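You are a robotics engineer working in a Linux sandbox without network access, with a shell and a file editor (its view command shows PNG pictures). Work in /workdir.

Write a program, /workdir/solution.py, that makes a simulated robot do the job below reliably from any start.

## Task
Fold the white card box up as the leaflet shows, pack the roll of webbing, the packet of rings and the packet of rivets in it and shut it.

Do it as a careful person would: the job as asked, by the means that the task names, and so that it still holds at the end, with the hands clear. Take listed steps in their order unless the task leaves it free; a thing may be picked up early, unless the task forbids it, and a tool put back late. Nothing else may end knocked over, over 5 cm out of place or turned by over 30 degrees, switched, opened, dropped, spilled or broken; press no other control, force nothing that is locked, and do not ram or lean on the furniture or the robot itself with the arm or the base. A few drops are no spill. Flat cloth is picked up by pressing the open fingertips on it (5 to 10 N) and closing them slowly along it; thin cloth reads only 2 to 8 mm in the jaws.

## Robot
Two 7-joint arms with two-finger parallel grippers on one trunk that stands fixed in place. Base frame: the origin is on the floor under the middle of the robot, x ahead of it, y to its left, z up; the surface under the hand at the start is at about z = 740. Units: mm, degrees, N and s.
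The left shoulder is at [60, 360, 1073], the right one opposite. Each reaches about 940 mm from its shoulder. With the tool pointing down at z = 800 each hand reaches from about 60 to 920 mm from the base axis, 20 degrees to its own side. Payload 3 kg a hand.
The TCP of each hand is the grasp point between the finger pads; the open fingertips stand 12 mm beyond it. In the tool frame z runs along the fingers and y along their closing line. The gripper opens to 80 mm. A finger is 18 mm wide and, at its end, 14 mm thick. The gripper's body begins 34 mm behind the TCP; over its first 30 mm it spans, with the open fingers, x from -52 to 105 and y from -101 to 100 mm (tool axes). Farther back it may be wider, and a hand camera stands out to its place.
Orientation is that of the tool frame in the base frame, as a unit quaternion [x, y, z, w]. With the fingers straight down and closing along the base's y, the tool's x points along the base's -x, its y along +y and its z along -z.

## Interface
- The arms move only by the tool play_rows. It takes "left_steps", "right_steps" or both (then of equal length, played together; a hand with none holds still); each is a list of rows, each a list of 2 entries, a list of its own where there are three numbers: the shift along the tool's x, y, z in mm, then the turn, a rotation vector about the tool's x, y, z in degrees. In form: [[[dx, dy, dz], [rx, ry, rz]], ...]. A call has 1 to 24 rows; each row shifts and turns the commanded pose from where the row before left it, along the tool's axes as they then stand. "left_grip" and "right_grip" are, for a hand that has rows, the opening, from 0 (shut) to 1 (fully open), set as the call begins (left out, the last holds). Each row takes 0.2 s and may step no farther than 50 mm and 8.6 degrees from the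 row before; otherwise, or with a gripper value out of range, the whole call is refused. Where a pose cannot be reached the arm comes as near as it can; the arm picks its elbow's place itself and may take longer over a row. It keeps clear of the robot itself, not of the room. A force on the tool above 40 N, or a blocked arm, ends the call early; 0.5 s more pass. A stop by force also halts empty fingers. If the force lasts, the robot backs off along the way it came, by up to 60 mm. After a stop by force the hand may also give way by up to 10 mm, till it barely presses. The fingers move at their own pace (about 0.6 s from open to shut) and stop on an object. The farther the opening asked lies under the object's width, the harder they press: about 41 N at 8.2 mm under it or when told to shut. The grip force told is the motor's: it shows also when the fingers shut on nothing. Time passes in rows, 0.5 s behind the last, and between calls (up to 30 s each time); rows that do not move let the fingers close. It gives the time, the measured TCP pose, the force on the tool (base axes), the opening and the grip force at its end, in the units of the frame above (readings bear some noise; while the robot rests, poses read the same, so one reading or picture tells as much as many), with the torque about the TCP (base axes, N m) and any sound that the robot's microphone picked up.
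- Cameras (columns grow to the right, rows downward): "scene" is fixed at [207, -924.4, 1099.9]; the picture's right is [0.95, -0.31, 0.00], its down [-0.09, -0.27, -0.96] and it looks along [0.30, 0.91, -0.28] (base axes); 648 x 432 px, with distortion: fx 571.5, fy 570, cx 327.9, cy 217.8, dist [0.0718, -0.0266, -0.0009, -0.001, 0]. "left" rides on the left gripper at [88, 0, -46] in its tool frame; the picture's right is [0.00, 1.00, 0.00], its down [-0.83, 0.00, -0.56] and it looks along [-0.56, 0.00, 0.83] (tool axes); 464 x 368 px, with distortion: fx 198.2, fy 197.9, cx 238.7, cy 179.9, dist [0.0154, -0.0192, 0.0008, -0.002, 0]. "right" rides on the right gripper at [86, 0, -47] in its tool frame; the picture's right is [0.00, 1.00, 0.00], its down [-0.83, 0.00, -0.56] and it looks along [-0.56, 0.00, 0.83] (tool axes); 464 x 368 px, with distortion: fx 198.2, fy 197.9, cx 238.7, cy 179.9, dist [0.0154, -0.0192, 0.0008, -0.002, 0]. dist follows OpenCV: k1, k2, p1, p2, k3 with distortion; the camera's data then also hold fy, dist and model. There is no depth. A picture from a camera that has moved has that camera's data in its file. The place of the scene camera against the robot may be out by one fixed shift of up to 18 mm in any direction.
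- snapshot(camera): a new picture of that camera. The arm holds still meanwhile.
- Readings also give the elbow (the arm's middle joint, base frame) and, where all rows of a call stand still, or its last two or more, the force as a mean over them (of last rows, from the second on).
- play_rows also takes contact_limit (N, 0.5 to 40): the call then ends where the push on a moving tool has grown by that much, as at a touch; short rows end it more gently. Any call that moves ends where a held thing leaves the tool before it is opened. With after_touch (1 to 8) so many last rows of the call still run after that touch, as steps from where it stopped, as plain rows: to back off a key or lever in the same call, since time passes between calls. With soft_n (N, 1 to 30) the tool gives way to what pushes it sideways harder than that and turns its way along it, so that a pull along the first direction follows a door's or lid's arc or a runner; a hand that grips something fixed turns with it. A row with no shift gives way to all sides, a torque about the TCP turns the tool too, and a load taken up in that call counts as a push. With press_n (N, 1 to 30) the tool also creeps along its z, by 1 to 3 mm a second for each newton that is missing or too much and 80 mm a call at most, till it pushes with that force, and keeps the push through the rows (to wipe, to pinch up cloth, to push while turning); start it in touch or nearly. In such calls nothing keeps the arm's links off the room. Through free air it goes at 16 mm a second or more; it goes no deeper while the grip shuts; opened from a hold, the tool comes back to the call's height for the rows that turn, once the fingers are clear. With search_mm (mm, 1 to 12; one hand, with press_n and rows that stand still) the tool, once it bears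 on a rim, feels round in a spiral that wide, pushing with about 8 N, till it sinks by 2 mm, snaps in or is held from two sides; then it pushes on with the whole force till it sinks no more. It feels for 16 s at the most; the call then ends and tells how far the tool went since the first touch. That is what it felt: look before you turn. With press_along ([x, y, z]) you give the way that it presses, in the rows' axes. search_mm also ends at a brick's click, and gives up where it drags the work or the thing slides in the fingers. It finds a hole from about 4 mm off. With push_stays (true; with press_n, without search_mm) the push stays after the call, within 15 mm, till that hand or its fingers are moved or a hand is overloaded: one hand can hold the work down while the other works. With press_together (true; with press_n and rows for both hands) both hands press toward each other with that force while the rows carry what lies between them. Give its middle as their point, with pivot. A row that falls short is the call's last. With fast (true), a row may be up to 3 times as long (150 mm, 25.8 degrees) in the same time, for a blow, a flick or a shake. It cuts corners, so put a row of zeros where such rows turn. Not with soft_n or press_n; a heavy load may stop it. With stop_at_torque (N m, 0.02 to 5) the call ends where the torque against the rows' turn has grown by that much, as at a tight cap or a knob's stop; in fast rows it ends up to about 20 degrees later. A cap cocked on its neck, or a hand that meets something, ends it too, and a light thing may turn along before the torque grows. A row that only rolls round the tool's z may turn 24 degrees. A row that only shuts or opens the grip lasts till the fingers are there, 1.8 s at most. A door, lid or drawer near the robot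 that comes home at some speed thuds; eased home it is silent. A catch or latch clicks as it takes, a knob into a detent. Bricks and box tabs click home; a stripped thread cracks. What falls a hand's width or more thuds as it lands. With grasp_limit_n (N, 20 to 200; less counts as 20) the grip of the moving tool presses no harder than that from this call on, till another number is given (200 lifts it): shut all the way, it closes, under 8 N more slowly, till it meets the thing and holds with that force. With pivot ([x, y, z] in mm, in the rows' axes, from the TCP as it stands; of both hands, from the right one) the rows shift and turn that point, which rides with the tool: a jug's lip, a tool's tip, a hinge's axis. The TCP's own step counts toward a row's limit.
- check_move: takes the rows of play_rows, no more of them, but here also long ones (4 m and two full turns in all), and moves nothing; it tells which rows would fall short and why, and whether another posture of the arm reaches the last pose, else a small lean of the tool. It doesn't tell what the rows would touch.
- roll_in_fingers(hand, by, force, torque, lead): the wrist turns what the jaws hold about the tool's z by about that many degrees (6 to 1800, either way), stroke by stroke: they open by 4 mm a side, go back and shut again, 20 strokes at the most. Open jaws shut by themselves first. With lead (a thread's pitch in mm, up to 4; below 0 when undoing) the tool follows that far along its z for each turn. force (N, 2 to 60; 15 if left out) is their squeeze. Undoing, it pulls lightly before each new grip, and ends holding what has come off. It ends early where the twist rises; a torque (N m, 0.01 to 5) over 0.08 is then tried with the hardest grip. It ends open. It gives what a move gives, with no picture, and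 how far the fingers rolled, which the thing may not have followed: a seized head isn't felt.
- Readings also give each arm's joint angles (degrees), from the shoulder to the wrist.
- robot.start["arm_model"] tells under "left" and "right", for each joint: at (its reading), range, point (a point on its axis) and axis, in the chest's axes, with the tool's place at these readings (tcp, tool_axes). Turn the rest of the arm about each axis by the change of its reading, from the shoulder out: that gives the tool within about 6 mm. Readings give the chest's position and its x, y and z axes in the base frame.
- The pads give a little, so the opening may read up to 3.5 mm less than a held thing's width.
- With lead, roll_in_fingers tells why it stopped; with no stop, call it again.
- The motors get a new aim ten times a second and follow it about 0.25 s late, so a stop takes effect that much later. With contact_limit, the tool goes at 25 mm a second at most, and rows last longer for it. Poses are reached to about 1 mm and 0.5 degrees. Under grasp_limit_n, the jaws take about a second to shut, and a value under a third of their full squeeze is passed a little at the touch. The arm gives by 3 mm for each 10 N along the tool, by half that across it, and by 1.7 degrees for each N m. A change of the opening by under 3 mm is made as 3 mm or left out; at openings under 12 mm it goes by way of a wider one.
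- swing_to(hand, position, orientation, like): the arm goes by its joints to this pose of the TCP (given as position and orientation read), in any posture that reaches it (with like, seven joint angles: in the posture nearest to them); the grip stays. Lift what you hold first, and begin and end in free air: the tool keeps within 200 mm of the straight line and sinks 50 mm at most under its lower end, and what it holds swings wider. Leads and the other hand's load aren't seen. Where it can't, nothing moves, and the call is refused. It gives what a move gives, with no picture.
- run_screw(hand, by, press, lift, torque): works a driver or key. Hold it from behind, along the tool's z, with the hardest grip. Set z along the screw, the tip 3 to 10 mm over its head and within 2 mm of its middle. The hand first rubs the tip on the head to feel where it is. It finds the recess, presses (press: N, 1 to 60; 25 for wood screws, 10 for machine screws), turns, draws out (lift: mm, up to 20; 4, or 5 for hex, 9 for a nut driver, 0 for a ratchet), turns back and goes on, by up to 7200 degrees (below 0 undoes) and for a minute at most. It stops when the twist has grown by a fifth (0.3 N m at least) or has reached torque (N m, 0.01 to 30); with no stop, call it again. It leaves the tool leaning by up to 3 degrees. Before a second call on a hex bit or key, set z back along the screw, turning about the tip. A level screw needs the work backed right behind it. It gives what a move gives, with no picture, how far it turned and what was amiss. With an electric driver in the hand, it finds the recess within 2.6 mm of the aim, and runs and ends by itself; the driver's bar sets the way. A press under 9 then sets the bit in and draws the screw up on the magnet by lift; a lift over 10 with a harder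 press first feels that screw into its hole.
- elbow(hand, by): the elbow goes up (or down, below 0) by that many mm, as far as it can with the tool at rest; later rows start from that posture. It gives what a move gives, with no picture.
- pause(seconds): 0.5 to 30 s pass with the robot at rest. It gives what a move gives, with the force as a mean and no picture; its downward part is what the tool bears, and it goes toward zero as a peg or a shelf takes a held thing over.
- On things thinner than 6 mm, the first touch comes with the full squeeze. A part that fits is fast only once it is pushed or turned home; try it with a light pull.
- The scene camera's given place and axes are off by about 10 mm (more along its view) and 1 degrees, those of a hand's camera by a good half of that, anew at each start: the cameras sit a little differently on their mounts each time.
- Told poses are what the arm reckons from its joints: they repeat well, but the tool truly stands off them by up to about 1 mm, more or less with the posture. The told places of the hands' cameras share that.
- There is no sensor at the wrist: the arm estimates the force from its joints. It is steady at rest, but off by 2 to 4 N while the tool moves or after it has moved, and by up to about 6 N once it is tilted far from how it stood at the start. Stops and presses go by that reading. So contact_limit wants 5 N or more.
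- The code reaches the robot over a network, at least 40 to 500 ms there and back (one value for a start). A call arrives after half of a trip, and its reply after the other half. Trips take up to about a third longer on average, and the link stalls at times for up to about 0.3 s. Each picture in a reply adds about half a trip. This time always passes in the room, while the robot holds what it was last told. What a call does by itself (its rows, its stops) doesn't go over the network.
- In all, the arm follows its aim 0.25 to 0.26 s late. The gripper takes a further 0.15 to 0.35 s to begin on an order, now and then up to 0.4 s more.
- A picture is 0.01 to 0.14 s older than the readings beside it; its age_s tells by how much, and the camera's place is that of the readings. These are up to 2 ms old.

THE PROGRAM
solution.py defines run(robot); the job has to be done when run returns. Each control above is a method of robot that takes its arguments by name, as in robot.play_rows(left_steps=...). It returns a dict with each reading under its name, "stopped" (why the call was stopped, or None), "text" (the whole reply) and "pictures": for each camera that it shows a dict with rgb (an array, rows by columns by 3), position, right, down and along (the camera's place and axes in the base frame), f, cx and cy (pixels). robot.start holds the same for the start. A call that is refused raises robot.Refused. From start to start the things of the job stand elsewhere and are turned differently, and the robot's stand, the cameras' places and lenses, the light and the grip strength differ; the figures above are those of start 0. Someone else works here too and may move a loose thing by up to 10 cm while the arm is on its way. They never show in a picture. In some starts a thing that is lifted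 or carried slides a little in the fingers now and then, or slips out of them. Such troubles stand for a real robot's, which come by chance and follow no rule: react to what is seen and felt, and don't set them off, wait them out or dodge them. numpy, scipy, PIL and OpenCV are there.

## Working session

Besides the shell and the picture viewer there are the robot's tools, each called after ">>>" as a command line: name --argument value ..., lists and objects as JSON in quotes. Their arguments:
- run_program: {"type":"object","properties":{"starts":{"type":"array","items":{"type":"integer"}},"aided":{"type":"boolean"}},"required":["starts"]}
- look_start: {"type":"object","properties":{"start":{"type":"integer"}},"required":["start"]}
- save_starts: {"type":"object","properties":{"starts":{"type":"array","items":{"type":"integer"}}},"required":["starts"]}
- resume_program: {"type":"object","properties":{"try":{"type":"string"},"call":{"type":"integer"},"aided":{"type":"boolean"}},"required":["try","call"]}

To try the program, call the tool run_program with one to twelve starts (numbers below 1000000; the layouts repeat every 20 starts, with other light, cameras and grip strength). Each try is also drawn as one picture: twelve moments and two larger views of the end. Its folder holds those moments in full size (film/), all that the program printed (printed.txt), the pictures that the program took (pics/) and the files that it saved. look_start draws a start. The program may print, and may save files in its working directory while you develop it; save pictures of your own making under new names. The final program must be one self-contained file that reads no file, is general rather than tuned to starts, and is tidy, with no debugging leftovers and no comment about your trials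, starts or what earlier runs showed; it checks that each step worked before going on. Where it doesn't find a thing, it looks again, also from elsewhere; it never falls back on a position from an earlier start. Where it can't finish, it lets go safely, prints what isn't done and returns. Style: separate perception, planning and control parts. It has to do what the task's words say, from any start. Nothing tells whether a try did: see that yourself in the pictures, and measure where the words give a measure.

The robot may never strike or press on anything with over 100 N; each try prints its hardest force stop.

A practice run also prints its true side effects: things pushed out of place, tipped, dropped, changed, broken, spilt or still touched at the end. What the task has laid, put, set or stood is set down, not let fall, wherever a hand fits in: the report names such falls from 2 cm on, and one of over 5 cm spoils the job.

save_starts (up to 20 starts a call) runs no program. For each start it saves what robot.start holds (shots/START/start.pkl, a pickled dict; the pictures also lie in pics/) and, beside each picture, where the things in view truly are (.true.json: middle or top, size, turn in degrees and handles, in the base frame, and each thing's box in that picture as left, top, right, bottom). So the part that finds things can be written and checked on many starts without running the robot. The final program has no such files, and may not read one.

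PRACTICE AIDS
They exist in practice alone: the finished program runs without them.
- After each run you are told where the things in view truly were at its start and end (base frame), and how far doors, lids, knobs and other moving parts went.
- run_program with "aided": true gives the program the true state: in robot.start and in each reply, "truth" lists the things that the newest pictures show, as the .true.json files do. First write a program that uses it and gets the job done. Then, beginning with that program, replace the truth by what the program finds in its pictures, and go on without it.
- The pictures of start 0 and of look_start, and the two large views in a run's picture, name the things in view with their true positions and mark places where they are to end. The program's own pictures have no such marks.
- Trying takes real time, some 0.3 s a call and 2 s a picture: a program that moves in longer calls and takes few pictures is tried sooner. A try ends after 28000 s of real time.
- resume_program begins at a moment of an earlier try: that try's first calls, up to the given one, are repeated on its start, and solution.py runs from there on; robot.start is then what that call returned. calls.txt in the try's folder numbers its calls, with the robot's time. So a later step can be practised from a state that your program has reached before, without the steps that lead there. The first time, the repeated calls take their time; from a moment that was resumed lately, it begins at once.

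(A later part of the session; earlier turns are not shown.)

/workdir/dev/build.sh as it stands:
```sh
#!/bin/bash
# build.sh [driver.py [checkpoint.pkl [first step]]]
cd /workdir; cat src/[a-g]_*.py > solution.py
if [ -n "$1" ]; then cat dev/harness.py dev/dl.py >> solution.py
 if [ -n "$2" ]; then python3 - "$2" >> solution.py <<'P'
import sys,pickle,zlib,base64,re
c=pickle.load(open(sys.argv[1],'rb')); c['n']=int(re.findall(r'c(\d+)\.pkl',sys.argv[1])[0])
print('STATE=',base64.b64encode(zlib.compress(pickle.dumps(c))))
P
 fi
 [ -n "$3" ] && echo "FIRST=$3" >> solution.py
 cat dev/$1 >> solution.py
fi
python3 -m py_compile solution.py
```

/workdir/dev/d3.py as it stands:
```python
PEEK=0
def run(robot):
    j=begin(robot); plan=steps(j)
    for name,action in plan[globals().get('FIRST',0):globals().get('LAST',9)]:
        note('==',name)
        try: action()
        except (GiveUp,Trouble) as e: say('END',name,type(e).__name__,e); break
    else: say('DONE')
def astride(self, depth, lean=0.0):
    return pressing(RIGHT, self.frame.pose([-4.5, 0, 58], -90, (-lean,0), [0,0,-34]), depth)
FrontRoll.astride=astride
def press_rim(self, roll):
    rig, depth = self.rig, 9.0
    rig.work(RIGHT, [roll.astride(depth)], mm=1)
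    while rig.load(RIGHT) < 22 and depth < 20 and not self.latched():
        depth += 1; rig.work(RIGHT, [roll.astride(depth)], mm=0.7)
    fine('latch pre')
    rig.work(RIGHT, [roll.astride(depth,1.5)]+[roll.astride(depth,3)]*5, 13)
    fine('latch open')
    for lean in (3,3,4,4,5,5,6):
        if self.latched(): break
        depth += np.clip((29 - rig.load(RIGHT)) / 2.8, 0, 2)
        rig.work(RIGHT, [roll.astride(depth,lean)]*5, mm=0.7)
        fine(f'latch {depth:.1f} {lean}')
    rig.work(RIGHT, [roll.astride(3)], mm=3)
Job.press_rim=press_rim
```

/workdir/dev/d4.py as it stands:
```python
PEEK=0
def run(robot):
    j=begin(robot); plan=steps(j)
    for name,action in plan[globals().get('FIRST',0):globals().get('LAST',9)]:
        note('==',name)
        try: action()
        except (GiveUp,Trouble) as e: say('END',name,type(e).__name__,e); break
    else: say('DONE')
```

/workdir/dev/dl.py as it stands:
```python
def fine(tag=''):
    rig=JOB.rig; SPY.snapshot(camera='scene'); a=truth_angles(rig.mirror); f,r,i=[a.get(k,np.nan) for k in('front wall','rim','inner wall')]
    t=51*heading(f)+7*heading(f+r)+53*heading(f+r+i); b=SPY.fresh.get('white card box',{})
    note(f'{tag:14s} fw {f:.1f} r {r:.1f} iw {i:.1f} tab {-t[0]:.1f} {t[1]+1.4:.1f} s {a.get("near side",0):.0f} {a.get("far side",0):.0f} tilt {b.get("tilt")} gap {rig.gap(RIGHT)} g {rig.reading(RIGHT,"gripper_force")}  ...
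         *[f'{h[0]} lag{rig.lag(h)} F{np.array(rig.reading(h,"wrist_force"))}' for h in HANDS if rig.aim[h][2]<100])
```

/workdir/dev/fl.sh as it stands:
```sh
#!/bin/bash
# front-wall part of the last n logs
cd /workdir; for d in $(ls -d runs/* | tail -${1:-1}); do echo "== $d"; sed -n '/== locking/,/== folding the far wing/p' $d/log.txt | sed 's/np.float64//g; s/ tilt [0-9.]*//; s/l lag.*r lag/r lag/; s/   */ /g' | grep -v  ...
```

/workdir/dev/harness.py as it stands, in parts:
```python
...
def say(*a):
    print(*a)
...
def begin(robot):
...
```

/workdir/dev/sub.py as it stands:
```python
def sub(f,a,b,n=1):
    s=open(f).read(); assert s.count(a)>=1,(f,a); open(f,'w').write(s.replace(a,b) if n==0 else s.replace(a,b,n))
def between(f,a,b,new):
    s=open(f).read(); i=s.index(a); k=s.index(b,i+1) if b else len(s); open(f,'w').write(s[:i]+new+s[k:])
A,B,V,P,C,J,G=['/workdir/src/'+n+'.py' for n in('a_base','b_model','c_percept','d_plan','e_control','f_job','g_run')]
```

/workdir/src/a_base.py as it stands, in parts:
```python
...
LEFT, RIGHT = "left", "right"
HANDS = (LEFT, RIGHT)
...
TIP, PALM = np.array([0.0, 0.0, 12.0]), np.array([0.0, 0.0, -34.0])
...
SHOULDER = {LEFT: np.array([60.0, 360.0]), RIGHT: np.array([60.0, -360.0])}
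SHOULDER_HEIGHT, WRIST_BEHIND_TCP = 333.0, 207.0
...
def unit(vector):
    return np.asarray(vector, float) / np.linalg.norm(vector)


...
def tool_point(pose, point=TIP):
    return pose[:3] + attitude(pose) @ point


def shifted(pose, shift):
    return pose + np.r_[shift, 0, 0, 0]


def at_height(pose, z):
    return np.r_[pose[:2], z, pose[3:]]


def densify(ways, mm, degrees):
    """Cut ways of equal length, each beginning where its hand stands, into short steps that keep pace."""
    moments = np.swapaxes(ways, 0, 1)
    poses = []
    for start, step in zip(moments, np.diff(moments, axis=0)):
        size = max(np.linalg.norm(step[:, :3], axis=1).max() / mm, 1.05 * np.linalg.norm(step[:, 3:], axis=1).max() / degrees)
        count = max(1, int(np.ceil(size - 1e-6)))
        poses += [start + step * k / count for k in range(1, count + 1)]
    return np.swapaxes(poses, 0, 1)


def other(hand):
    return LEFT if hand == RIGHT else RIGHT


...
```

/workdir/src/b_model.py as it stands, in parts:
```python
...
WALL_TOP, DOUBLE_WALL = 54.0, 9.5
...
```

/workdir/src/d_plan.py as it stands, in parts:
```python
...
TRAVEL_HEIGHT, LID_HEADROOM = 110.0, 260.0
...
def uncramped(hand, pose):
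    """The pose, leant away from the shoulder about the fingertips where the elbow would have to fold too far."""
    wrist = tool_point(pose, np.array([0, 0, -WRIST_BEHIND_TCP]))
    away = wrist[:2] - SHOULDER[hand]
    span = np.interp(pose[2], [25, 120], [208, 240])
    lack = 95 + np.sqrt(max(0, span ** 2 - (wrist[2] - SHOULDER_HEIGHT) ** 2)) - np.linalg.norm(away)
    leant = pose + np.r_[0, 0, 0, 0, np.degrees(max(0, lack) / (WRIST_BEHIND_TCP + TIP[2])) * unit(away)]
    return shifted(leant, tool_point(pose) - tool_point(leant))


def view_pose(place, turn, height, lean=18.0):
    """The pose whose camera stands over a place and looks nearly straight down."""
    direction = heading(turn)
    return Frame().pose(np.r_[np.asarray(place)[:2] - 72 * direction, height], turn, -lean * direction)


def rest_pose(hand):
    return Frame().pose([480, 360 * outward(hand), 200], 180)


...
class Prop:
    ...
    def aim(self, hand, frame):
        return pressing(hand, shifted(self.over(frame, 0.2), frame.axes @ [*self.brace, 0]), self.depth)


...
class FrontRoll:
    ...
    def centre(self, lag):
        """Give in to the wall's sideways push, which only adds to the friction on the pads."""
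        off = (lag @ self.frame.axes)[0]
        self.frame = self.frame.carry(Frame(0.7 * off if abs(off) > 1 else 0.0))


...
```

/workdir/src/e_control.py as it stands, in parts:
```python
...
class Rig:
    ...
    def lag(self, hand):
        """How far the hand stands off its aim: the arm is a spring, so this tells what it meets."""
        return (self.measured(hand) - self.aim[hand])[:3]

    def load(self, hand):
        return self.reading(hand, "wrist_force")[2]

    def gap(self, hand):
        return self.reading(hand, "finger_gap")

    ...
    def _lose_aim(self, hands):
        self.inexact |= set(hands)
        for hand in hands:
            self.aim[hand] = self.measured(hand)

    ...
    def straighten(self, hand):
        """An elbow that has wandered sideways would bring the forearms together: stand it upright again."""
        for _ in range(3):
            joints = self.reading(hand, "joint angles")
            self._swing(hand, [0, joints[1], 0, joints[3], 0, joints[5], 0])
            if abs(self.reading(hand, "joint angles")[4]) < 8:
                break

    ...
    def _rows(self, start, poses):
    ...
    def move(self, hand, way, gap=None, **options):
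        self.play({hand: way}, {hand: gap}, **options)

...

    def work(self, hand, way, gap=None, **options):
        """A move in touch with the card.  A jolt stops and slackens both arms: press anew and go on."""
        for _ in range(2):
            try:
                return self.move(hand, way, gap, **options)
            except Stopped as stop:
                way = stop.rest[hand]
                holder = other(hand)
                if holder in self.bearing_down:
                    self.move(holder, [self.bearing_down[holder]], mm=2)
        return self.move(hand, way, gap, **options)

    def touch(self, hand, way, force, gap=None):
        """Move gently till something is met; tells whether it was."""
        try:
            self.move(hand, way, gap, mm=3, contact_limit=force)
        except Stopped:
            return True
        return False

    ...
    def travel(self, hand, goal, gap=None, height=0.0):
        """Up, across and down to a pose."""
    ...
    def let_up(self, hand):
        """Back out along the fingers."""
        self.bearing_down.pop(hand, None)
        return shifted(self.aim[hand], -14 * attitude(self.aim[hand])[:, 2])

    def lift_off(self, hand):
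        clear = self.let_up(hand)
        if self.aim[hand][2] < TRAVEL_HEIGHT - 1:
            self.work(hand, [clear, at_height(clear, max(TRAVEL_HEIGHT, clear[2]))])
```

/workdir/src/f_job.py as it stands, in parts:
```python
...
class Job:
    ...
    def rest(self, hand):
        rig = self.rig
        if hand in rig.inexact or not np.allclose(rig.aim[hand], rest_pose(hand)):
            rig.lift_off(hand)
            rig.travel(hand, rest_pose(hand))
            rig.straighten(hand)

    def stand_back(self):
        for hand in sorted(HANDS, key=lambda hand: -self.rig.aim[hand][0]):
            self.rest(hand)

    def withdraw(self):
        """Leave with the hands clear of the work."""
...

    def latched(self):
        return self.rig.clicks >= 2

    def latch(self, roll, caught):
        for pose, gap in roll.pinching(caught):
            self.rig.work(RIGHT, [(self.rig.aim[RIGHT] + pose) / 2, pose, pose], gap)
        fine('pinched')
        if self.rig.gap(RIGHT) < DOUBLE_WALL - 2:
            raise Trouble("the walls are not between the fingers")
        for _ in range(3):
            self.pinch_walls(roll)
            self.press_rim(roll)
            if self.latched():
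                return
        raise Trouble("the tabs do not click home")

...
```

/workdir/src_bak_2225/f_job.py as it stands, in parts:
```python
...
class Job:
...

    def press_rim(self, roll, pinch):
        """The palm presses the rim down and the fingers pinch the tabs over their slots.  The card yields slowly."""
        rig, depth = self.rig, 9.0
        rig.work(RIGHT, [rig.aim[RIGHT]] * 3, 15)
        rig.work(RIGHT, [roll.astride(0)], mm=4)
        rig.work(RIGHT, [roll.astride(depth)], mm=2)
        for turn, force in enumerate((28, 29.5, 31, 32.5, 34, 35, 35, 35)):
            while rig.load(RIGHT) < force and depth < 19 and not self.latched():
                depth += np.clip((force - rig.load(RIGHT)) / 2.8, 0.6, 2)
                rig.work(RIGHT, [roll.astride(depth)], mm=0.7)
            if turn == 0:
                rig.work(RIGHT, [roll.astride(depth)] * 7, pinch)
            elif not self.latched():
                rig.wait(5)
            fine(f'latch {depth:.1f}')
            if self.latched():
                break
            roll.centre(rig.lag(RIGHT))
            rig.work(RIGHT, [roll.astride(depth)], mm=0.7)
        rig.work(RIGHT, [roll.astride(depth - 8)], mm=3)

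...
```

```bash
cd /workdir; for s in 4 5 6 7 9 13; do echo $s $(grep -B2 '== locking' runs/103_start$s/log.txt | grep -o '^\[[0-9]*\]' | tr '\n' ' ') $(ls runs/103_start$s/c*.pkl | xargs -n1 basename | tr '\n' ' '); done
cat dev/d4.py > dev/d3.py; cat >> dev/d3.py <<'E'
def press_rim(self, roll):
    rig, depth = self.rig, 9.0
    rig.work(RIGHT, [roll.astride(depth)], mm=1)
    for force,pinch in ((24,7),(27,7),(29,6),(31,6)):
        while rig.load(RIGHT) < force and depth < 20 and not self.latched():
            depth += np.clip((force - rig.load(RIGHT)) / 2.8, 0.6, 2)
            rig.work(RIGHT, [roll.astride(depth)], mm=0.7)
        fine('latch pre')
        if self.latched(): break
        rig.work(RIGHT, [roll.astride(depth, 1.5)] * 6, self.pinched+3.05)
        fine('latch open')
        rig.work(RIGHT, [roll.astride(depth+1, 1.5)] * 6)
        fine('latch more')
        if self.latched(): break
        rig.work(RIGHT, [roll.astride(depth, 0)] * 6, self.pinched)
        fine('latch shut')
    rig.work(RIGHT, [roll.astride(3)], mm=3)
Job.press_rim=press_rim
def pinch_walls(self, roll):
    rig = self.rig
    for pinch in (8, 7, 6, 5):
        self.pinched=pinch
        rig.work(RIGHT, [rig.aim[RIGHT]] * 3, 15)
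        rig.work(RIGHT, [roll.astride(0)], mm=4)
        rig.work(RIGHT, [roll.astride(2), *[roll.astride(4)] * 8], pinch)
        fine(f'pinch {pinch}')
        roll.centre(rig.lag(RIGHT))
        if rig.gap(RIGHT) < DOUBLE_WALL + 0.2:
            break
Job.pinch_walls=pinch_walls
E
```

```text
4 [161] [175] [175] c020.pkl c065.pkl c102.pkl c120.pkl c139.pkl c157.pkl c175.pkl c234.pkl c276.pkl c334.pkl c370.pkl c389.pkl c427.pkl c449.pkl c475.pkl c557.pkl
5 [190] [204] [204] c020.pkl c086.pkl c122.pkl c140.pkl c159.pkl c186.pkl c204.pkl c287.pkl c323.pkl
6 [194] [208] [208] c020.pkl c091.pkl c126.pkl c144.pkl c163.pkl c190.pkl c208.pkl c330.pkl c374.pkl c408.pkl c428.pkl c469.pkl c492.pkl c518.pkl c555.pkl c620.pkl
7 [166] [180] [180] c020.pkl c071.pkl c107.pkl c125.pkl c144.pkl c162.pkl c180.pkl c280.pkl c314.pkl c334.pkl c372.pkl c395.pkl c420.pkl c470.pkl c514.pkl
9 [223] [237] [237] c020.pkl c120.pkl c155.pkl c173.pkl c192.pkl c219.pkl c237.pkl c326.pkl c360.pkl c379.pkl c417.pkl c439.pkl c464.pkl c554.pkl
13 [184] [198] [198] c020.pkl c080.pkl c116.pkl c134.pkl c153.pkl c180.pkl c198.pkl c328.pkl c364.pkl c384.pkl c422.pkl c445.pkl c470.pkl c560.pkl
```

```bash
cd /workdir; bash dev/build.sh d3.py runs/103_start6/c208.pkl 8
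```

```text
(no output)
```

>>> resume_program --try "103_start6" --call 208 --aided true

```text
start 6: the program ran to its end; ended at 559 s after 69 calls; force stops 1, the hardest at 40 N; side effects: none; picture: runs/104_start6/film.png
truly, at the start (base frame, mm): white card box middle [396.0, -14.0, 741.0], turned -25.0 degrees; roll of webbing middle [352.0, -341.0, 750.0], turned -60.0 degrees; white card box inside top [396.0, -12.0, 743.0], turned -25.0 degrees; packet of rings middle [508.0, -335.0, 750.0], turned -51.0 degrees; packet of rivets middle [310.0, 304.0, 750.0], turned -151.0 degrees; leaflet middle [738.0, 109.0, 873.0], turned -86.0 degrees; white card box right lid wing middle [587.0, 142.0, 741.0], turned to 0.0 degrees (shut 90.0, open 0.0); white card box lid middle [489.0, 184.0, 741.0], turned to 0.0 degrees (shut 90.0, open 0.0); white card box right back ear middle [549.0, 37.0, 741.0], turned to 0.0 degrees (shut 90.0, open 0.0); white card box lid flap middle [533.0, 277.0, 741.0], turned to 0.0 degrees (shut 90.0, open 0.0); white card box back wall middle [444.0, 88.0, 741.0], turned to -0.0 degrees (shut 90.0, open 0.0); white card box left lid wing middle [394.0, 233.0, 741.0], turned to 0.0 degrees (shut 90.0, open 0.0); white card box right side middle [501.0, -64.0, 741.0], turned to 0.0 degrees (shut 90.0, open 0.0); white card box right front ear middle [453.0, -165.0, 741.0], turned to -0.0 degrees (shut 90.0, open 0.0); white card box left back ear middle [338.0, 137.0, 741.0], turned to 0.0 degrees (shut 90.0, open 0.0); white card box inner wall middle [323.0, -167.0, 741.0], turned to -0.0 degrees (shut 90.0, open 0.0)
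truly, at the end (base frame, mm): white card box middle [424.0, -103.0, 742.0], turned -5.0 degrees; roll of webbing middle [403.0, -457.0, 750.0], turned -60.0 degrees; white card box inside top [424.0, -101.0, 743.0], turned -5.0 degrees; packet of rings middle [524.0, -382.0, 750.0], turned -51.0 degrees; packet of rivets middle [310.0, 304.0, 750.0], turned -151.0 degrees; white card box wall top middle [416.0, -186.0, 793.0], turned to 79.5 degrees (shut 90.0, open 0.0); white card box right side middle [515.0, -111.0, 767.0], turned to 88.8 degrees (shut 90.0, open 0.0); white card box right front ear middle [479.0, -192.0, 768.0], turned to 89.6 degrees (shut 90.0, open 0.0); white card box inner wall middle [417.0, -183.0, 769.0], turned to 99.5 degrees (shut 90.0, open 0.0); white card box front wall middle [416.0, -190.0, 767.0], turned to 89.5 degrees (shut 90.0, open 0.0); white card box lid flap middle [452.0, 217.0, 742.0], turned to 0.0 degrees (shut 90.0, open 0.0); white card box right back ear middle [494.0, -25.0, 768.0], turned to 88.2 degrees (shut 90.0, open 0.0); white card box left front ear middle [354.0, -181.0, 768.0], turned to 89.6 degrees (shut 90.0, open 0.0); white card box left side middle [332.0, -95.0, 767.0], turned to 88.8 degrees (shut 90.0, open 0.0); white card box left back ear middle [368.0, -14.0, 768.0], turned to 88.2 degrees (shut 90.0, open 0.0); white card box back wall middle [434.0, 9.0, 742.0], turned to -0.0 degrees (shut 90.0, open 0.0)
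truly, parts that move: white card box right lid wing turns from 90 (shut) to 0 (open) degrees: 0 at the start, 0 to 0.1 on the way, 0.1 at the end; white card box lid turns from 90 (shut) to 0 (open) degrees: 0 at the start, -0.1 to 0.2 on the way, 0 at the end; white card box right back ear turns from 90 (shut) to 0 (open) degrees: 0 at the start, -53.6 to 165 on the way, 88.2 at the end; white card box lid flap turns from 90 (shut) to 0 (open) degrees: 0 at the start, 0 to 0 on the way, 0 at the end; white card box back wall turns from 90 (shut) to 0 (open) degrees: -0 at the start, -0.1 to 4.3 on the way, -0 at the end; white card box left lid wing turns from 90 (shut) to 0 (open) degrees: 0 at the start, 0 to 0.2 on the way, 0.2 at the end; white card box right side turns from 90 (shut) to 0 (open) degrees: 0 at the start, 0 to 153.2 on the way, 88.8 at the end; white card box right front ear turns from 90 (shut) to 0 (open) degrees: -0 at the start, -46.7 to 164.6 on the way, 89.6 at the end
DONE
```

```bash
cd /workdir; bash dev/fl.sh | grep -v -e reached -e held -e lifted -e back -e free -e 'left [0-9]' -e bite; bash dev/build.sh d3.py runs/103_start13/c198.pkl 8
```

```text
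== runs/104_start6
[242] rolled fw 90.5 r 32.2 iw 85.2 tab 51.1 33.5 s 87 85 gap 55.8 g 0.0 clicks 0 r lag[1.1 2.1 3.3] F[ 1.6 -1.9 11.2]
[250] pinched fw 90.5 r 45.1 iw 124.8 tab 14.3 5.0 s 87 87 gap 11.0 g 40.1 clicks 0 r lag[1.5 0.6 6.3] F[-0.9 -6.4 19.3]
[254] pinch 8 fw 90.5 r 59.4 iw 120.1 tab 6.5 2.9 s 88 88 gap 9.0 g 15.4 clicks 0 r lag[ 1.5 -1.8 4.8] F[ 3.4 -10.6 16.7]
[258] latch pre fw 90.5 r 60.6 iw 118.9 tab 6.6 2.8 s 88 88 gap 9.0 g 15.8 clicks 0 r lag[3. 0.1 8.7] F[ 3.6 -6.4 24.9]
[260] latch open fw 90.5 r 68.7 iw 108.2 tab 9.4 1.9 s 88 88 gap 11.9 g 2.3 clicks 0 r lag[2.7 1.9 7.7] F[ 1.2 -2.8 23.8]
[262] latch more fw 90.5 r 68.8 iw 108.2 tab 9.3 1.9 s 88 88 gap 11.9 g 2.2 clicks 0 r lag[2.9 2. 8.7] F[ 2.2 -1.6 25.1]
[264] latch shut fw 90.1 r 72.0 iw 108.1 tab 6.6 1.6 s 88 88 gap 9.4 g 8.7 clicks 0 r lag[ 2.8 -0.1 7.6] F[ 0.1 -6.9 20.2]
[267] latch pre fw 89.6 r 80.5 iw 99.9 tab 6.5 0.6 s 89 89 gap 9.4 g 9.4 clicks 2 r lag[3.3 0.2 9.3] F[ 1.5 -6.2 23.3]
[277] inspect t=558 box 425.2 -103.5 -4.7 err 1.2 -0.5 0.3 | est fw=89 r=79 iw=100 | true r=80 fs=89 ffe=90 iw=100 fw=90 fbe=88 nfe=90 ns=89 nbe=88
```

>>> resume_program --try "103_start13" --call 198 --aided true

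```text
start 13: the program ran to its end; ended at 596 s after 105 calls; force stops 0; side effects: none; picture: runs/105_start13/film.png
truly, at the start (base frame, mm): white card box middle [481.0, -237.0, 741.0], turned 11.0 degrees; roll of webbing middle [401.0, -491.0, 750.0], turned 87.0 degrees; white card box inside top [481.0, -235.0, 743.0], turned 11.0 degrees; packet of rings middle [605.0, -533.0, 750.0], turned 63.0 degrees; packet of rivets middle [580.0, 285.0, 750.0], turned 132.0 degrees; white card box left front ear middle [386.0, -368.0, 741.0], turned to -0.0 degrees (shut 90.0, open 0.0); white card box right lid wing middle [545.0, 2.0, 741.0], turned to 0.0 degrees (shut 90.0, open 0.0); leaflet middle [800.0, -132.0, 873.0], turned -91.0 degrees; white card box left side middle [366.0, -258.0, 741.0], turned to 0.0 degrees (shut 90.0, open 0.0); white card box wall top middle [507.0, -375.0, 741.0], turned to -0.0 degrees (shut 90.0, open 0.0); white card box front wall middle [501.0, -347.0, 741.0], turned to -0.0 degrees (shut 90.0, open 0.0); white card box right back ear middle [576.0, -105.0, 741.0], turned to 0.0 degrees (shut 90.0, open 0.0); white card box inner wall middle [512.0, -403.0, 741.0], turned to -0.0 degrees (shut 90.0, open 0.0); white card box lid middle [441.0, -21.0, 741.0], turned to 0.0 degrees (shut 90.0, open 0.0); white card box lid flap middle [422.0, 80.0, 741.0], turned to 0.0 degrees (shut 90.0, open 0.0); white card box back wall middle [460.0, -126.0, 741.0], turned to -0.0 degrees (shut 90.0, open 0.0)
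truly, at the end (base frame, mm): white card box middle [475.0, -98.0, 742.0], turned -10.0 degrees; roll of webbing middle [401.0, -491.0, 750.0], turned 87.0 degrees; white card box inside top [475.0, -96.0, 743.0], turned -10.0 degrees; packet of rings middle [605.0, -533.0, 750.0], turned 63.0 degrees; packet of rivets middle [612.0, 311.0, 750.0], turned 131.0 degrees; white card box wall top middle [460.0, -180.0, 793.0], turned to 84.4 degrees (shut 90.0, open 0.0); white card box right side middle [565.0, -114.0, 767.0], turned to 89.7 degrees (shut 90.0, open 0.0); white card box right front ear middle [521.0, -191.0, 767.0], turned to 89.6 degrees (shut 90.0, open 0.0); white card box inner wall middle [461.0, -176.0, 768.0], turned to 94.8 degrees (shut 90.0, open 0.0); white card box front wall middle [459.0, -183.0, 767.0], turned to 89.5 degrees (shut 90.0, open 0.0); white card box right back ear middle [552.0, -26.0, 767.0], turned to 87.4 degrees (shut 90.0, open 0.0); white card box lid flap middle [531.0, 219.0, 742.0], turned to 0.0 degrees (shut 90.0, open 0.0); white card box left front ear middle [399.0, -169.0, 767.0], turned to 89.6 degrees (shut 90.0, open 0.0); white card box left side middle [384.0, -82.0, 767.0], turned to 89.6 degrees (shut 90.0, open 0.0); white card box left back ear middle [427.0, -3.0, 767.0], turned to 86.7 degrees (shut 90.0, open 0.0); white card box back wall middle [494.0, 13.0, 742.0], turned to -0.0 degrees (shut 90.0, open 0.0)
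truly, parts that move: white card box left front ear turns from 90 (shut) to 0 (open) degrees: -0 at the start, -45.4 to 163.8 on the way, 89.6 at the end; white card box right lid wing turns from 90 (shut) to 0 (open) degrees: 0 at the start, 0 to 0.3 on the way, 0.3 at the end; white card box left side turns from 90 (shut) to 0 (open) degrees: 0 at the start, 0 to 153 on the way, 89.6 at the end; white card box wall top turns from 90 (shut) to 0 (open) degrees: -0 at the start, -0.5 to 85.8 on the way, 84.4 at the end; white card box front wall turns from 90 (shut) to 0 (open) degrees: -0 at the start, -0.1 to 90.6 on the way, 89.5 at the end; white card box right back ear turns from 90 (shut) to 0 (open) degrees: 0 at the start, -53.3 to 164.1 on the way, 87.4 at the end; white card box inner wall turns from 90 (shut) to 0 (open) degrees: -0 at the start, -0 to 135.5 on the way, 94.8 at the end; white card box lid turns from 90 (shut) to 0 (open) degrees: 0 at the start, -0.1 to 0.1 on the way, 0 at the end
[235] STOP ['roll_front', 'latch', 'work'] stopped in row 3 (right hand): the held thing left the tool; the commanded pose is now the measured one
[236] STOP ['roll_front', 'latch', 'work'] stopped in row 2 (right hand): the held thing left the tool; the commanded pose is now the measured one
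locking the front wall: stopped in row 2 (right hand): the held thing left the tool; the commanded pose is now the measured one
DONE
```

```bash
cd /workdir; bash dev/fl.sh | grep -v -e reached -e held -e lifted -e back -e free -e 'left [0-9]' -e bite
```

```text
== runs/105_start13
[231] rolled fw 90.5 r 20.4 iw 101.4 tab 47.7 30.6 s 86 86 gap 55.7 g 0.1 clicks 0 r lag[0.4 1.6 3. ] F[ 0.5 -1.1 10. ]
[249] inspect t=518 box 477.2 -96.0 -10.2 err 2.2 2.0 -0.2 | est fw=48 r=13 iw=64 | true iw=70 fs=87 ffe=88 r=7 fbe=88 fw=51 nfe=88 ns=87 nbe=87
[261] rolled fw 82.1 r 12.5 iw 109.9 tab 41.8 36.9 s 87 87 gap 55.8 g 0.0 clicks 0 r lag[ 0.5 -0. 1.5] F[ 1.6 -3.1 4.3]
[269] pinched fw 90.6 r 27.9 iw 132.9 tab 20.8 8.3 s 89 89 gap 13.2 g 39.3 clicks 0 r lag[0.1 0.6 6.6] F[-1.1 -1.1 18.3]
[273] pinch 8 fw 90.6 r 53.8 iw 122.7 tab 8.9 3.5 s 90 90 gap 10.6 g 12.5 clicks 0 r lag[ 2.1 -3.1 6.4] F[ 3.1 -10.9 16.9]
[277] pinch 7 fw 90.5 r 57.8 iw 121.1 tab 7.0 3.1 s 90 90 gap 9.2 g 11.9 clicks 0 r lag[ 0.5 -1.6 3.2] F[ 2.8 -4.5 8.3]
[281] latch pre fw 90.5 r 60.5 iw 119.0 tab 6.6 2.8 s 90 90 gap 9.1 g 11.1 clicks 0 r lag[ 2.6 0.3 10.4] F[ 1.9 -3.3 25. ]
[283] latch open fw 90.5 r 68.5 iw 109.9 tab 8.0 1.9 s 90 90 gap 11.0 g 3.0 clicks 0 r lag[2.7 1.6 9.3] F[ 5.6 -0.4 18.6]
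[285] latch more fw 90.5 r 68.5 iw 110.0 tab 7.9 1.9 s 90 90 gap 10.9 g 1.8 clicks 0 r lag[ 2.9 1.8 10.2] F[ 3.8 -1.6 23.6]
[287] latch shut fw 90.0 r 70.2 iw 109.8 tab 6.6 1.8 s 90 90 gap 9.2 g 11.8 clicks 0 r lag[2.5 0.4 9.2] F[ 3.4 -3.8 22.3]
[289] latch pre fw 90.0 r 70.6 iw 109.4 tab 6.6 1.7 s 90 90 gap 9.2 g 11.8 clicks 0 r lag[ 3. 0.6 10.8] F[ 4.6 -4.9 27. ]
[291] latch open fw 90.1 r 84.2 iw 96.2 tab 6.6 0.1 s 90 90 gap 10.2 g 0.1 clicks 2 r lag[2.9 1.4 9.6] F[ 2.9 -1.3 21.2]
[293] latch more fw 90.1 r 85.8 iw 94.7 tab 6.5 -0.1 s 90 90 gap 10.2 g 0.1 clicks 2 r lag[ 3.2 1.6 10.5] F[ 3.7 -0.6 23.1]
[303] inspect t=595 box 477.3 -97.5 -9.8 err 2.3 0.5 0.2 | est fw=89 r=80 iw=100 | true r=84 fs=90 ffe=90 iw=95 fw=90 nfe=90 ns=90
```

```bash
cd /workdir/dev; cat > e_latch2.py <<'E'
from sub import *
between(J,'    def press_rim(self, roll):','    def latched(','''    def press_rim(self, roll, pinch):
        """The palm presses the tabs home.  The pads that guide the walls also brake them, so the jaws ease and shut by turns."""
        rig, depth = self.rig, 9.0
        rig.work(RIGHT, [roll.astride(depth)], mm=1)
        for force in (24, 27, 29, 31):
            while rig.load(RIGHT) < force and depth < 20 and not self.latched():
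                depth += np.clip((force - rig.load(RIGHT)) / 2.8, 0.6, 2)
                rig.work(RIGHT, [roll.astride(depth)], mm=0.7)
            fine('latch pre')
            rig.work(RIGHT, [roll.astride(depth, 1.5)] * 6 + [roll.astride(depth + 1, 1.5)] * 6, pinch + 3.1)
            fine('latch open')
            if self.latched():
                break
            rig.work(RIGHT, [roll.astride(depth)] * 6, pinch)
            fine('latch shut')
        rig.work(RIGHT, [roll.astride(3)], mm=3)

''')
sub(J,'''            if rig.gap(RIGHT) < DOUBLE_WALL + 0.2:
                break
''','''            if rig.gap(RIGHT) < DOUBLE_WALL + 0.2:
                break
        return pinch
''')
sub(J,'''            self.pinch_walls(roll)
            self.press_rim(roll)
''','''            self.press_rim(roll, self.pinch_walls(roll))
''')
between(C,'    def work(self, hand, way','    def touch(','''    def work(self, hand, way, gap=None, **options):
        """A move in touch with the card.  A jolt, or card that shifts in the jaws, slackens both arms: press anew and go on."""
        holder, jolts = other(hand), 0.0
        while True:
            try:
                if jolts and holder in self.bearing_down:
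                    self.move(holder, [self.bearing_down[holder]], mm=2)
                return self.move(hand, way, gap, **options)
            except Stopped as stop:
                way = stop.rest.get(hand, way)
                jolts += 0.4 if "left the tool" in str(stop) else 1
                if jolts >= 3:
                    raise

''')
E
python3 e_latch2.py; cd ..; cat > dev/d3.py <<'E'
def run(robot):
    j=begin(robot); rig=j.rig; rig._lose_aim(HANDS); a=rig.aim[LEFT]; say(a)
    def chk(tag,poses):
        d=densify([[a,*poses]],20,5)[0]
        r=SPY.check_move(left_steps=rig._rows(a,d)); say(tag,r['text'][:330].replace('\n',' '))
    up=at_height(a,110); tip=tool_point(a)
    un=np.r_[a[:4],0,0]; un=shifted(un,tip-tool_point(un))
    chk('up',[up])
    chk('unlean',[un,at_height(un,110)])
    chk('unlean+up',[at_height(un,110)])
    away=np.r_[unit(a[:2]-SHOULDER[LEFT]),0]
    chk('out',[shifted(up,30*away)])
    chk('x',[shifted(up,[30,0,0])])
    chk('y',[shifted(up,[0,30,0])])
    chk('-y',[shifted(up,[0,-30,0])])
    chk('turn+',[up+[0,0,0,20,0,0]])
    chk('turn-',[up+[0,0,0,-20,0,0]])
    r=SPY.elbow(hand='left',by=100); say(r['text'][:500], r['left_joint angles'], r['left_elbow'])
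E
bash dev/build.sh d3.py runs/103_start5/c323.pkl
```

```text
(no output)
```

>>> resume_program --try "103_start5" --call 341 --aided true

```text
start 5: the program ran to its end; ended at 671 s after 10 calls; force stops 1, the hardest at 44 N; side effects: none; picture: runs/106_start5/film.png
truly, at the start (base frame, mm): white card box middle [440.0, -10.0, 741.0], turned 12.0 degrees; roll of webbing middle [361.0, -285.0, 750.0], turned 133.0 degrees; white card box inside top [440.0, -9.0, 743.0], turned 12.0 degrees; packet of rings middle [471.0, -335.0, 750.0], turned -102.0 degrees; packet of rivets middle [576.0, 431.0, 750.0], turned 141.0 degrees; white card box right back ear middle [531.0, 124.0, 741.0], turned to 0.0 degrees (shut 90.0, open 0.0); leaflet middle [742.0, 150.0, 873.0], turned -101.0 degrees; white card box inner wall middle [476.0, -176.0, 741.0], turned to -0.0 degrees (shut 90.0, open 0.0); white card box right lid wing middle [497.0, 230.0, 741.0], turned to 0.0 degrees (shut 90.0, open 0.0); white card box back wall middle [416.0, 99.0, 741.0], turned to -0.0 degrees (shut 90.0, open 0.0); white card box right side middle [555.0, 15.0, 741.0], turned to 0.0 degrees (shut 90.0, open 0.0); white card box wall top middle [470.0, -148.0, 741.0], turned to -0.0 degrees (shut 90.0, open 0.0); white card box lid middle [393.0, 204.0, 741.0], turned to 0.0 degrees (shut 90.0, open 0.0); white card box right front ear middle [579.0, -95.0, 741.0], turned to -0.0 degrees (shut 90.0, open 0.0); white card box front wall middle [464.0, -120.0, 741.0], turned to -0.0 degrees (shut 90.0, open 0.0); stapler arm middle [850.0, -381.0, 781.0], turned to -0.0 degrees (shut 0.0, open 9.0)
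truly, at the end (base frame, mm): white card box middle [340.0, -104.0, 742.0], turned -5.0 degrees; roll of webbing middle [411.0, -440.0, 750.0], turned 133.0 degrees; white card box inside top [340.0, -102.0, 743.0], turned -5.0 degrees; packet of rings middle [515.0, -377.0, 750.0], turned -102.0 degrees; packet of rivets middle [576.0, 431.0, 750.0], turned 141.0 degrees; white card box lid middle [361.0, 114.0, 741.0], turned to 0.0 degrees (shut 90.0, open 0.0); white card box left lid wing middle [255.0, 127.0, 742.0], turned to 0.2 degrees (shut 90.0, open 0.0); white card box lid flap middle [370.0, 216.0, 742.0], turned to 0.2 degrees (shut 90.0, open 0.0); white card box right lid wing middle [446.0, 110.0, 761.0], turned to 94.5 degrees (shut 90.0, open 0.0); white card box back wall middle [351.0, 8.0, 742.0], turned to -0.0 degrees (shut 90.0, open 0.0); white card box left back ear middle [285.0, -14.0, 767.0], turned to 86.7 degrees (shut 90.0, open 0.0); white card box right back ear middle [411.0, -26.0, 767.0], turned to 87.1 degrees (shut 90.0, open 0.0); white card box left side middle [249.0, -96.0, 767.0], turned to 90.2 degrees (shut 90.0, open 0.0); white card box right front ear middle [394.0, -193.0, 767.0], turned to 89.6 degrees (shut 90.0, open 0.0); white card box wall top middle [332.0, -187.0, 793.0], turned to 84.3 degrees (shut 90.0, open 0.0); white card box right side middle [431.0, -113.0, 767.0], turned to 90.0 degrees (shut 90.0, open 0.0)
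truly, parts that move: white card box right back ear turns from 90 (shut) to 0 (open) degrees: 0 at the start, -53.6 to 164.4 on the way, 87.1 at the end; white card box inner wall turns from 90 (shut) to 0 (open) degrees: -0 at the start, -0 to 138.9 on the way, 94.8 at the end; white card box right lid wing turns from 90 (shut) to 0 (open) degrees: 0 at the start, 0 to 169.6 on the way, 94.5 at the end; white card box back wall turns from 90 (shut) to 0 (open) degrees: -0 at the start, -0.2 to 1.8 on the way, -0 at the end; white card box right side turns from 90 (shut) to 0 (open) degrees: 0 at the start, 0 to 153.3 on the way, 90 at the end; white card box wall top turns from 90 (shut) to 0 (open) degrees: -0 at the start, -0.6 to 85.2 on the way, 84.3 at the end; white card box lid turns from 90 (shut) to 0 (open) degrees: 0 at the start, -0.1 to 0.2 on the way, 0 at the end; white card box right front ear turns from 90 (shut) to 0 (open) degrees: -0 at the start, -46.7 to 165.3 on the way, 89.6 at the end
[321.2 139.8  84.7 174.5 -12.1  -2.6]
[324] STOP ['chk'] left hand would fall short: row 1, 2 (row 1: the arm would meet the robot's body; short by 13.0 mm and 0.0 degrees; another posture of the a
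up left hand would fall short: row 1, 2 (row 1: the arm would meet the robot's body; short by 13.0 mm and 0.0 degrees; another posture of the arm reaches the last pose)
unlean every row is in reach
unlean+up every row is in reach
out every row is in reach
x every row is in reach
[329] STOP ['chk'] left hand would fall short: row 1, 2 (row 1: the arm would meet the robot's body; short by 20.0 mm and 0.0 degrees; another posture of the a
y left hand would fall short: row 1, 2 (row 1: the arm would meet the robot's body; short by 20.0 mm and 0.0 degrees; another posture of the arm reaches the last pose)
-y every row is in reach
[331] STOP ['chk'] left hand would fall short: row 1, 2, 3, 4, 5 (row 1: the arm would meet the robot's body; short by 5.0 mm and 4.0 degrees; another posture 
turn+ left hand would fall short: row 1, 2, 3, 4, 5 (row 1: the arm would meet the robot's body; short by 5.0 mm and 4.0 degrees; another posture of the arm reaches the last pose)
[332] STOP ['chk'] left hand would fall short: row 1, 2, 3, 4, 5 (row 1: the arm would meet the robot's body; short by 5.0 mm and 4.0 degrees; another posture 
turn- left hand would fall short: row 1, 2, 3, 4, 5 (row 1: the arm would meet the robot's body; short by 5.0 mm and 4.0 degrees; another posture of the arm reaches the last pose)
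time: 670.9
left_position: [321.2, 139.7, 824.7]
left_orientation: [0.048, 0.993, 0.028, 0.104]
left_wrist_force: [1.5, -1.5, -0.4]
left_ft_torque: [0.17, 0.22, 0.25]
left_finger_gap: 70.1
left_gripper_force: 0.1
left_joint angles: [-56.2, 37.5, 83.3, 161.2, -90.0, 44.1, 101.0]
left_elbow: [239.1, 480.0, 1318.0]
left hand out of reach, approached as far as the arm can: row 1
right_position: [479.6, -360.0, 951.9]
right_orientation: [0.002, 1.0, 0.0, -0.001]
right_wrist_force: [-2.2, 0.1, -1.7]
r [-56.2, 37.5, 83.3, 161.2, -90.0, 44.1, 101.0] [239.1, 480.0, 1318.0]
```

```bash
cd /workdir; cat $(ls -d runs/* | tail -1)/printed.txt
```

```text
[321.2 139.8  84.7 174.5 -12.1  -2.6]
[324] STOP ['chk'] left hand would fall short: row 1, 2 (row 1: the arm would meet the robot's body; short by 13.0 mm and 0.0 degrees; another posture of the a
up left hand would fall short: row 1, 2 (row 1: the arm would meet the robot's body; short by 13.0 mm and 0.0 degrees; another posture of the arm reaches the last pose)
unlean every row is in reach
unlean+up every row is in reach
out every row is in reach
x every row is in reach
[329] STOP ['chk'] left hand would fall short: row 1, 2 (row 1: the arm would meet the robot's body; short by 20.0 mm and 0.0 degrees; another posture of the a
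y left hand would fall short: row 1, 2 (row 1: the arm would meet the robot's body; short by 20.0 mm and 0.0 degrees; another posture of the arm reaches the last pose)
-y every row is in reach
[331] STOP ['chk'] left hand would fall short: row 1, 2, 3, 4, 5 (row 1: the arm would meet the robot's body; short by 5.0 mm and 4.0 degrees; another posture 
turn+ left hand would fall short: row 1, 2, 3, 4, 5 (row 1: the arm would meet the robot's body; short by 5.0 mm and 4.0 degrees; another posture of the arm reaches the last pose)
[332] STOP ['chk'] left hand would fall short: row 1, 2, 3, 4, 5 (row 1: the arm would meet the robot's body; short by 5.0 mm and 4.0 degrees; another posture 
turn- left hand would fall short: row 1, 2, 3, 4, 5 (row 1: the arm would meet the robot's body; short by 5.0 mm and 4.0 degrees; another posture of the arm reaches the last pose)
time: 670.9
left_position: [321.2, 139.7, 824.7]
left_orientation: [0.048, 0.993, 0.028, 0.104]
left_wrist_force: [1.5, -1.5, -0.4]
left_ft_torque: [0.17, 0.22, 0.25]
left_finger_gap: 70.1
left_gripper_force: 0.1
left_joint angles: [-56.2, 37.5, 83.3, 161.2, -90.0, 44.1, 101.0]
left_elbow: [239.1, 480.0, 1318.0]
left hand out of reach, approached as far as the arm can: row 1
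right_position: [479.6, -360.0, 951.9]
right_orientation: [0.002, 1.0, 0.0, -0.001]
right_wrist_force: [-2.2, 0.1, -1.7]
r [-56.2, 37.5, 83.3, 161.2, -90.0, 44.1, 101.0] [239.1, 480.0, 1318.0]
```

```bash
cd /workdir/dev; grep -c "def press_rim(self, roll, pinch)" ../src/f_job.py; grep -c "jolts" ../src/e_control.py; cat > e_unfold.py <<'E'
from sub import *
sub(A,'''def densify(''','''def leant(pose, lean):
    """The pose leant farther, about the fingertips."""
    turned = pose + np.r_[0, 0, 0, 0, lean]
    return shifted(turned, tool_point(pose) - tool_point(turned))


def densify(''')
between(P,'    leant = pose + np.r_[0, 0, 0, 0, np.degrees(max(0, lack)','\n\ndef view_pose','''    return leant(pose, np.degrees(max(0, lack) / (WRIST_BEHIND_TCP + TIP[2])) * unit(away))
''')
between(C,'    def lift_off(self, hand):',None,'''    def lift_off(self, hand):
        """Back out and rise.  A hand that leans toward the robot stands up on the way, or the arm would fold into itself."""
        clear = self.let_up(hand)
        if self.aim[hand][2] < TRAVEL_HEIGHT - 1:
            top = at_height(clear, max(TRAVEL_HEIGHT, clear[2]))
            self.work(hand, [clear, leant(top, [max(0, -top[4]), 0])])

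    def unfold(self, hand):
        """Free an arm that has come too near the robot's body."""
        self.move(hand, [leant(self.aim[hand], 12 * unit(self.aim[hand][:2] - SHOULDER[hand]))])
''')
sub(J,'''            rig.lift_off(hand)
            rig.travel(hand, rest_pose(hand))
            rig.straighten(hand)
''','''            try:
                rig.lift_off(hand)
                rig.travel(hand, rest_pose(hand))
            except Stopped as stop:
                if "robot's body" in str(stop):
                    rig.unfold(hand)
                raise
            rig.straighten(hand)
''')
E
python3 e_unfold.py; cd ..; for s in 6 7; do echo == $s; sed -n '/== packing the roll/,$p' runs/103_start$s/log.txt | sed 's/np.float64//g' | cut -c1-170; done; echo == 4; sed -n '/== locking/,/== folding the far wing/p' runs/103_start4/log.txt | head -14 | sed 's/np.float64//g; s/ tilt [0-9.]*//; s/   */ /g' | cut -c1-200; awk '$1>=214 && $1<=222' runs/103_start4/trace.txt | cut -c1-200
```

```text
1
4
== 6
[518] == packing the roll of webbing
[526] picked roll of webbing 51.5 52 Frame(x=(403.4185350636422), y=(-456.65396423754464), yaw=(-1.6382478327615217), z=0.0) 0.8
[529] approach 0.36 [ 1.  -1.5  0. ] 0.5
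[535] rides 0.0 107
[537] == packing the packet of rings
[549] picked packet of rings 0.0 46 Frame(x=(524.5654235376032), y=(-383.23030428274444), yaw=(128.4630918344997), z=0.0) 0.4
[555] inspect t=1057 box 419.6 -105.8 -6.9 err 0.6 0.2 0.1 | est  | true 
[555]     goods rivets [-156.9  394.4] 37 h20 m1.2 ebbing [-40.3  -9. ] 6 h20 m0.4  rings [  72.4 -320.6] -44 h20 m0.8
[561] picked packet of rings 45.2 46 Frame(x=(452.8423762772533), y=(-431.52155615952086), yaw=(128.74759239580158), z=0.0) 0.3
[564] approach 0.45 [0.1 0.6 0. ] -0.2
[569] == packing the packet of rivets
[581] picked packet of rivets 39.2 40 Frame(x=(310.73827064788594), y=(304.01371499791173), yaw=(28.55812620721209), z=0.0) 0.6
[584] approach 0.63 [-1.4  0.1  0. ] 0.2
[589] == checking the packing
[599] == shutting the lid
[603] approach 0.7 [ 0.  -0.1  0. ] -0.1
[620] inspect t=1183 box 420.3 -106.1 -6.9 err 0.3 -1.1 0.1 | est bw=16 l=3 | true bw=18
[620]     goods ebbing [-40.1 -10. ] 6 h20 m0.4  rings [-0.7 52. ] -0 h20 m0.8 rivets [ 38.8 -25.2] -0 h20 m0.6
[654] fit_shut 0.7039473684210527 [(87.5), (92.0)]
[658] fit_shut 0.9622641509433962 [(86.7), (92.0)]
== 7
[420] == packing the roll of webbing
[426] picked roll of webbing 53.0 52 Frame(x=(550.0533079454392), y=(553.4361775294735), yaw=(0.17423225798530315), z=0.0) 0.4
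[430] approach 0.88 [ 0.4 -0.   0. ] 0.1
[436] rides 0.07 3249
[438] == packing the packet of rings
[444] picked packet of rings 45.4 46 Frame(x=(828.0458583630287), y=(369.1485303667225), yaw=(92.04820296566554), z=0.0) 0.3
[447] approach 0.63 [-0.6 -0.8  0. ] -0.2
[452] == packing the packet of rivets
[464] picked packet of rivets 0.0 40 Frame(x=(587.3652966377953), y=(-393.93866035660585), yaw=(-10.851469983661431), z=0.0) 0.6
[470] inspect t=920 box 545.7 -105.6 -12.0 err -0.3 -0.6 -0.0 | est  | true 
[470]     goods ebbing [-40.2 -10.7] 11 h20 m0.5  rings [-1.3 51.9] -0 h20 m0.6 rivets [  39.7 -214.6] -1 h20 m0.9
[476] picked packet of rivets 39.4 40 Frame(x=(540.4374022863325), y=(-324.61656535956087), yaw=(168.468228694482), z=0.0) 0.6
[478] approach 0.62 [-3.  -1.3  0. ] 0.3
[483] == checking the packing
[493] == shutting the lid
[497] approach 0.86 [-0.5 -0.7  0. ] -0.0
[514] inspect t=1004 box 545.4 -105.6 -12.1 err -0.6 -0.6 -0.1 | est bw=17 l=2 | true bw=18
[514]     goods ebbing [-40.3 -11.1] 7 h20 m0.5  rings [-1.3 51.9] -0 h20 m0.6 rivets [ 37.8 -23.6] -1 h20 m0.9
[542] fit_shut 0.7105263157894737 [(87.7), (92.0)]
[546] fit_shut 0.9523809523809523 [(87.6), (92.0)]
== 4
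[175] == locking the front wall
[179] approach 0.91 [-1.9 0.3 0. ] 0.0
[186] bite inner wall dz 0.12 z 0.9 then 1.1 resisted 3.1
[187] left 3.5
[192] reached fw -0.1 r 8.3 iw 45.8 tab -89.1 45.2 s 87 86 gap 57.0 g 2.9 clicks 0 l lag[2.5 0.9 7.1] F[-1.4 -5.4 15.5] r lag[-0.5 -0.9 2. ] F[-2. 4.3 6.3]
[194] held fw 11.9 r 13.4 iw 53.5 tab -66.5 66.9 s 87 86 gap 5.0 g 37.2 clicks 0 l lag[2.5 0.8 7.1] F[-1.1 -5.2 15.1] r lag[0.1 0.5 0.1] F[-0.6 1.1 2.2]
[197] lifted fw 85.1 r 1.4 iw 19.4 tab 9.7 110.2 s 87 86 gap 2.8 g 27.9 clicks 0 l lag[2.5 0.6 7.1] F[-0.8 -4.6 14.8] r lag[-0. -0.2 0.2] F[-0.6 1.6 -0.8]
[200] back fw 51.0 r 6.1 iw 40.6 tab -28.8 99.4 s 87 86 gap 2.8 g 27.7 clicks 0 l lag[2.6 0.5 7.1] F[-1. -4.5 15. ] r lag[ 0. 0.7 -0.3] F[ 1.7 -3. -0.3]
[203] free fw 47.3 r 2.9 iw 28.5 tab -49.5 96.2 s 87 86 gap 56.5 g 0.0 clicks 0 l lag[2.6 0.4 7.1] F[-1. -4.2 14.9]
[208] rolled fw 90.6 r 43.4 iw 74.4 tab 52.0 32.2 s 87 86 gap 56.5 g 0.4 clicks 0 l lag[2.8 0.2 7.3] F[-0.7 -3.7 14.8] r lag[1.1 1.5 3.6] F[1.4 0.9 8.8]
[216] pinched fw 90.5 r 56.8 iw 121.4 tab 7.5 3.2 s 88 88 gap 8.8 g 24.4 clicks 0 l lag[ 2.6 -0.5 7.2] F[-0.6 -1.2 13.8] r lag[ 0.8 -0.2 3.4] F[2.8 4.1 8.2]
[234] inspect t=592 box 461.9 -105.0 -10.7 err 1.9 -1.0 0.3 | est fw=52 r=26 iw=72 | true iw=70 fs=88 r=30 fw=52
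[238] approach 0.84 [-1.8 0.4 0. ] -0.0
[245] rolled fw 85.5 r 29.9 iw 69.6 tab 51.8 53.9 s 88 88 gap 80.0 g 0.0 clicks 0 l lag[ 2.4 -2. 7.4] F[-0.1 2. 13.2] r lag[-0.3 -0.8 -0.4] F[0.1 1.9 0.5]
214 play_rows latch/work | l p[447 183  46] q[ 28  18  -2 150   3  12  33] e[216 283 609] | r p[484  -8  16] q[ 22  35  16 127   0  15 -67] e[ 281 -249  547]
215 play_rows latch/work | l p[447 184  44] q[ 27  18  -2 150   3  12  33] e[217 283 609] | r p[484  -8  16] q[ 22  35  16 127   0  15 -67] e[ 281 -249  547]
217 play_rows pinch_walls/work | l p[448 184  45] q[ 27  18  -2 150   3  12  33] e[217 283 609] | r p[484  -8  17] q[ 21  35  16 127   0  15 -67] e[ 280 -250  547]
218 play_rows pinch_walls/work | l p[448 183  45] q[ 27  18  -2 150   3  12  33] e[217 284 609] | r p[484  -8  16] q[ 22  35  16 127   0  15 -67] e[ 281 -249  547]
219 play_rows pinch_walls/work | l p[446 184  42] q[ 27  18  -2 150   3  12  33] e[219 282 608] | r p[484  -8  16] q[ 21  35  16 127   0  15 -67] e[ 281 -250  547]
220 play_rows pinch_walls/work | l p[446 184  42] q[ 27  18  -2 150   3  12  33] e[219 282 608] | r p[484  -8  16] q[ 21  35  16 127   0  15 -66] e[ 281 -250  547]
221 play_rows pinch_walls/work | l p[447 184  42] q[ 27  18  -2 150   3  12  33] e[219 282 607] | r p[484  -8  16] q[ 21  35  16 127   0  15 -66] e[ 281 -250  547]
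222 play_rows roll_front/work | l p[447 184  42] q[ 27  18  -2 150   4  12  32] e[220 282 607] | r p[484  -8  16] q[ 21  35  16 127   0  15 -67] e[ 281 -250  547]
```

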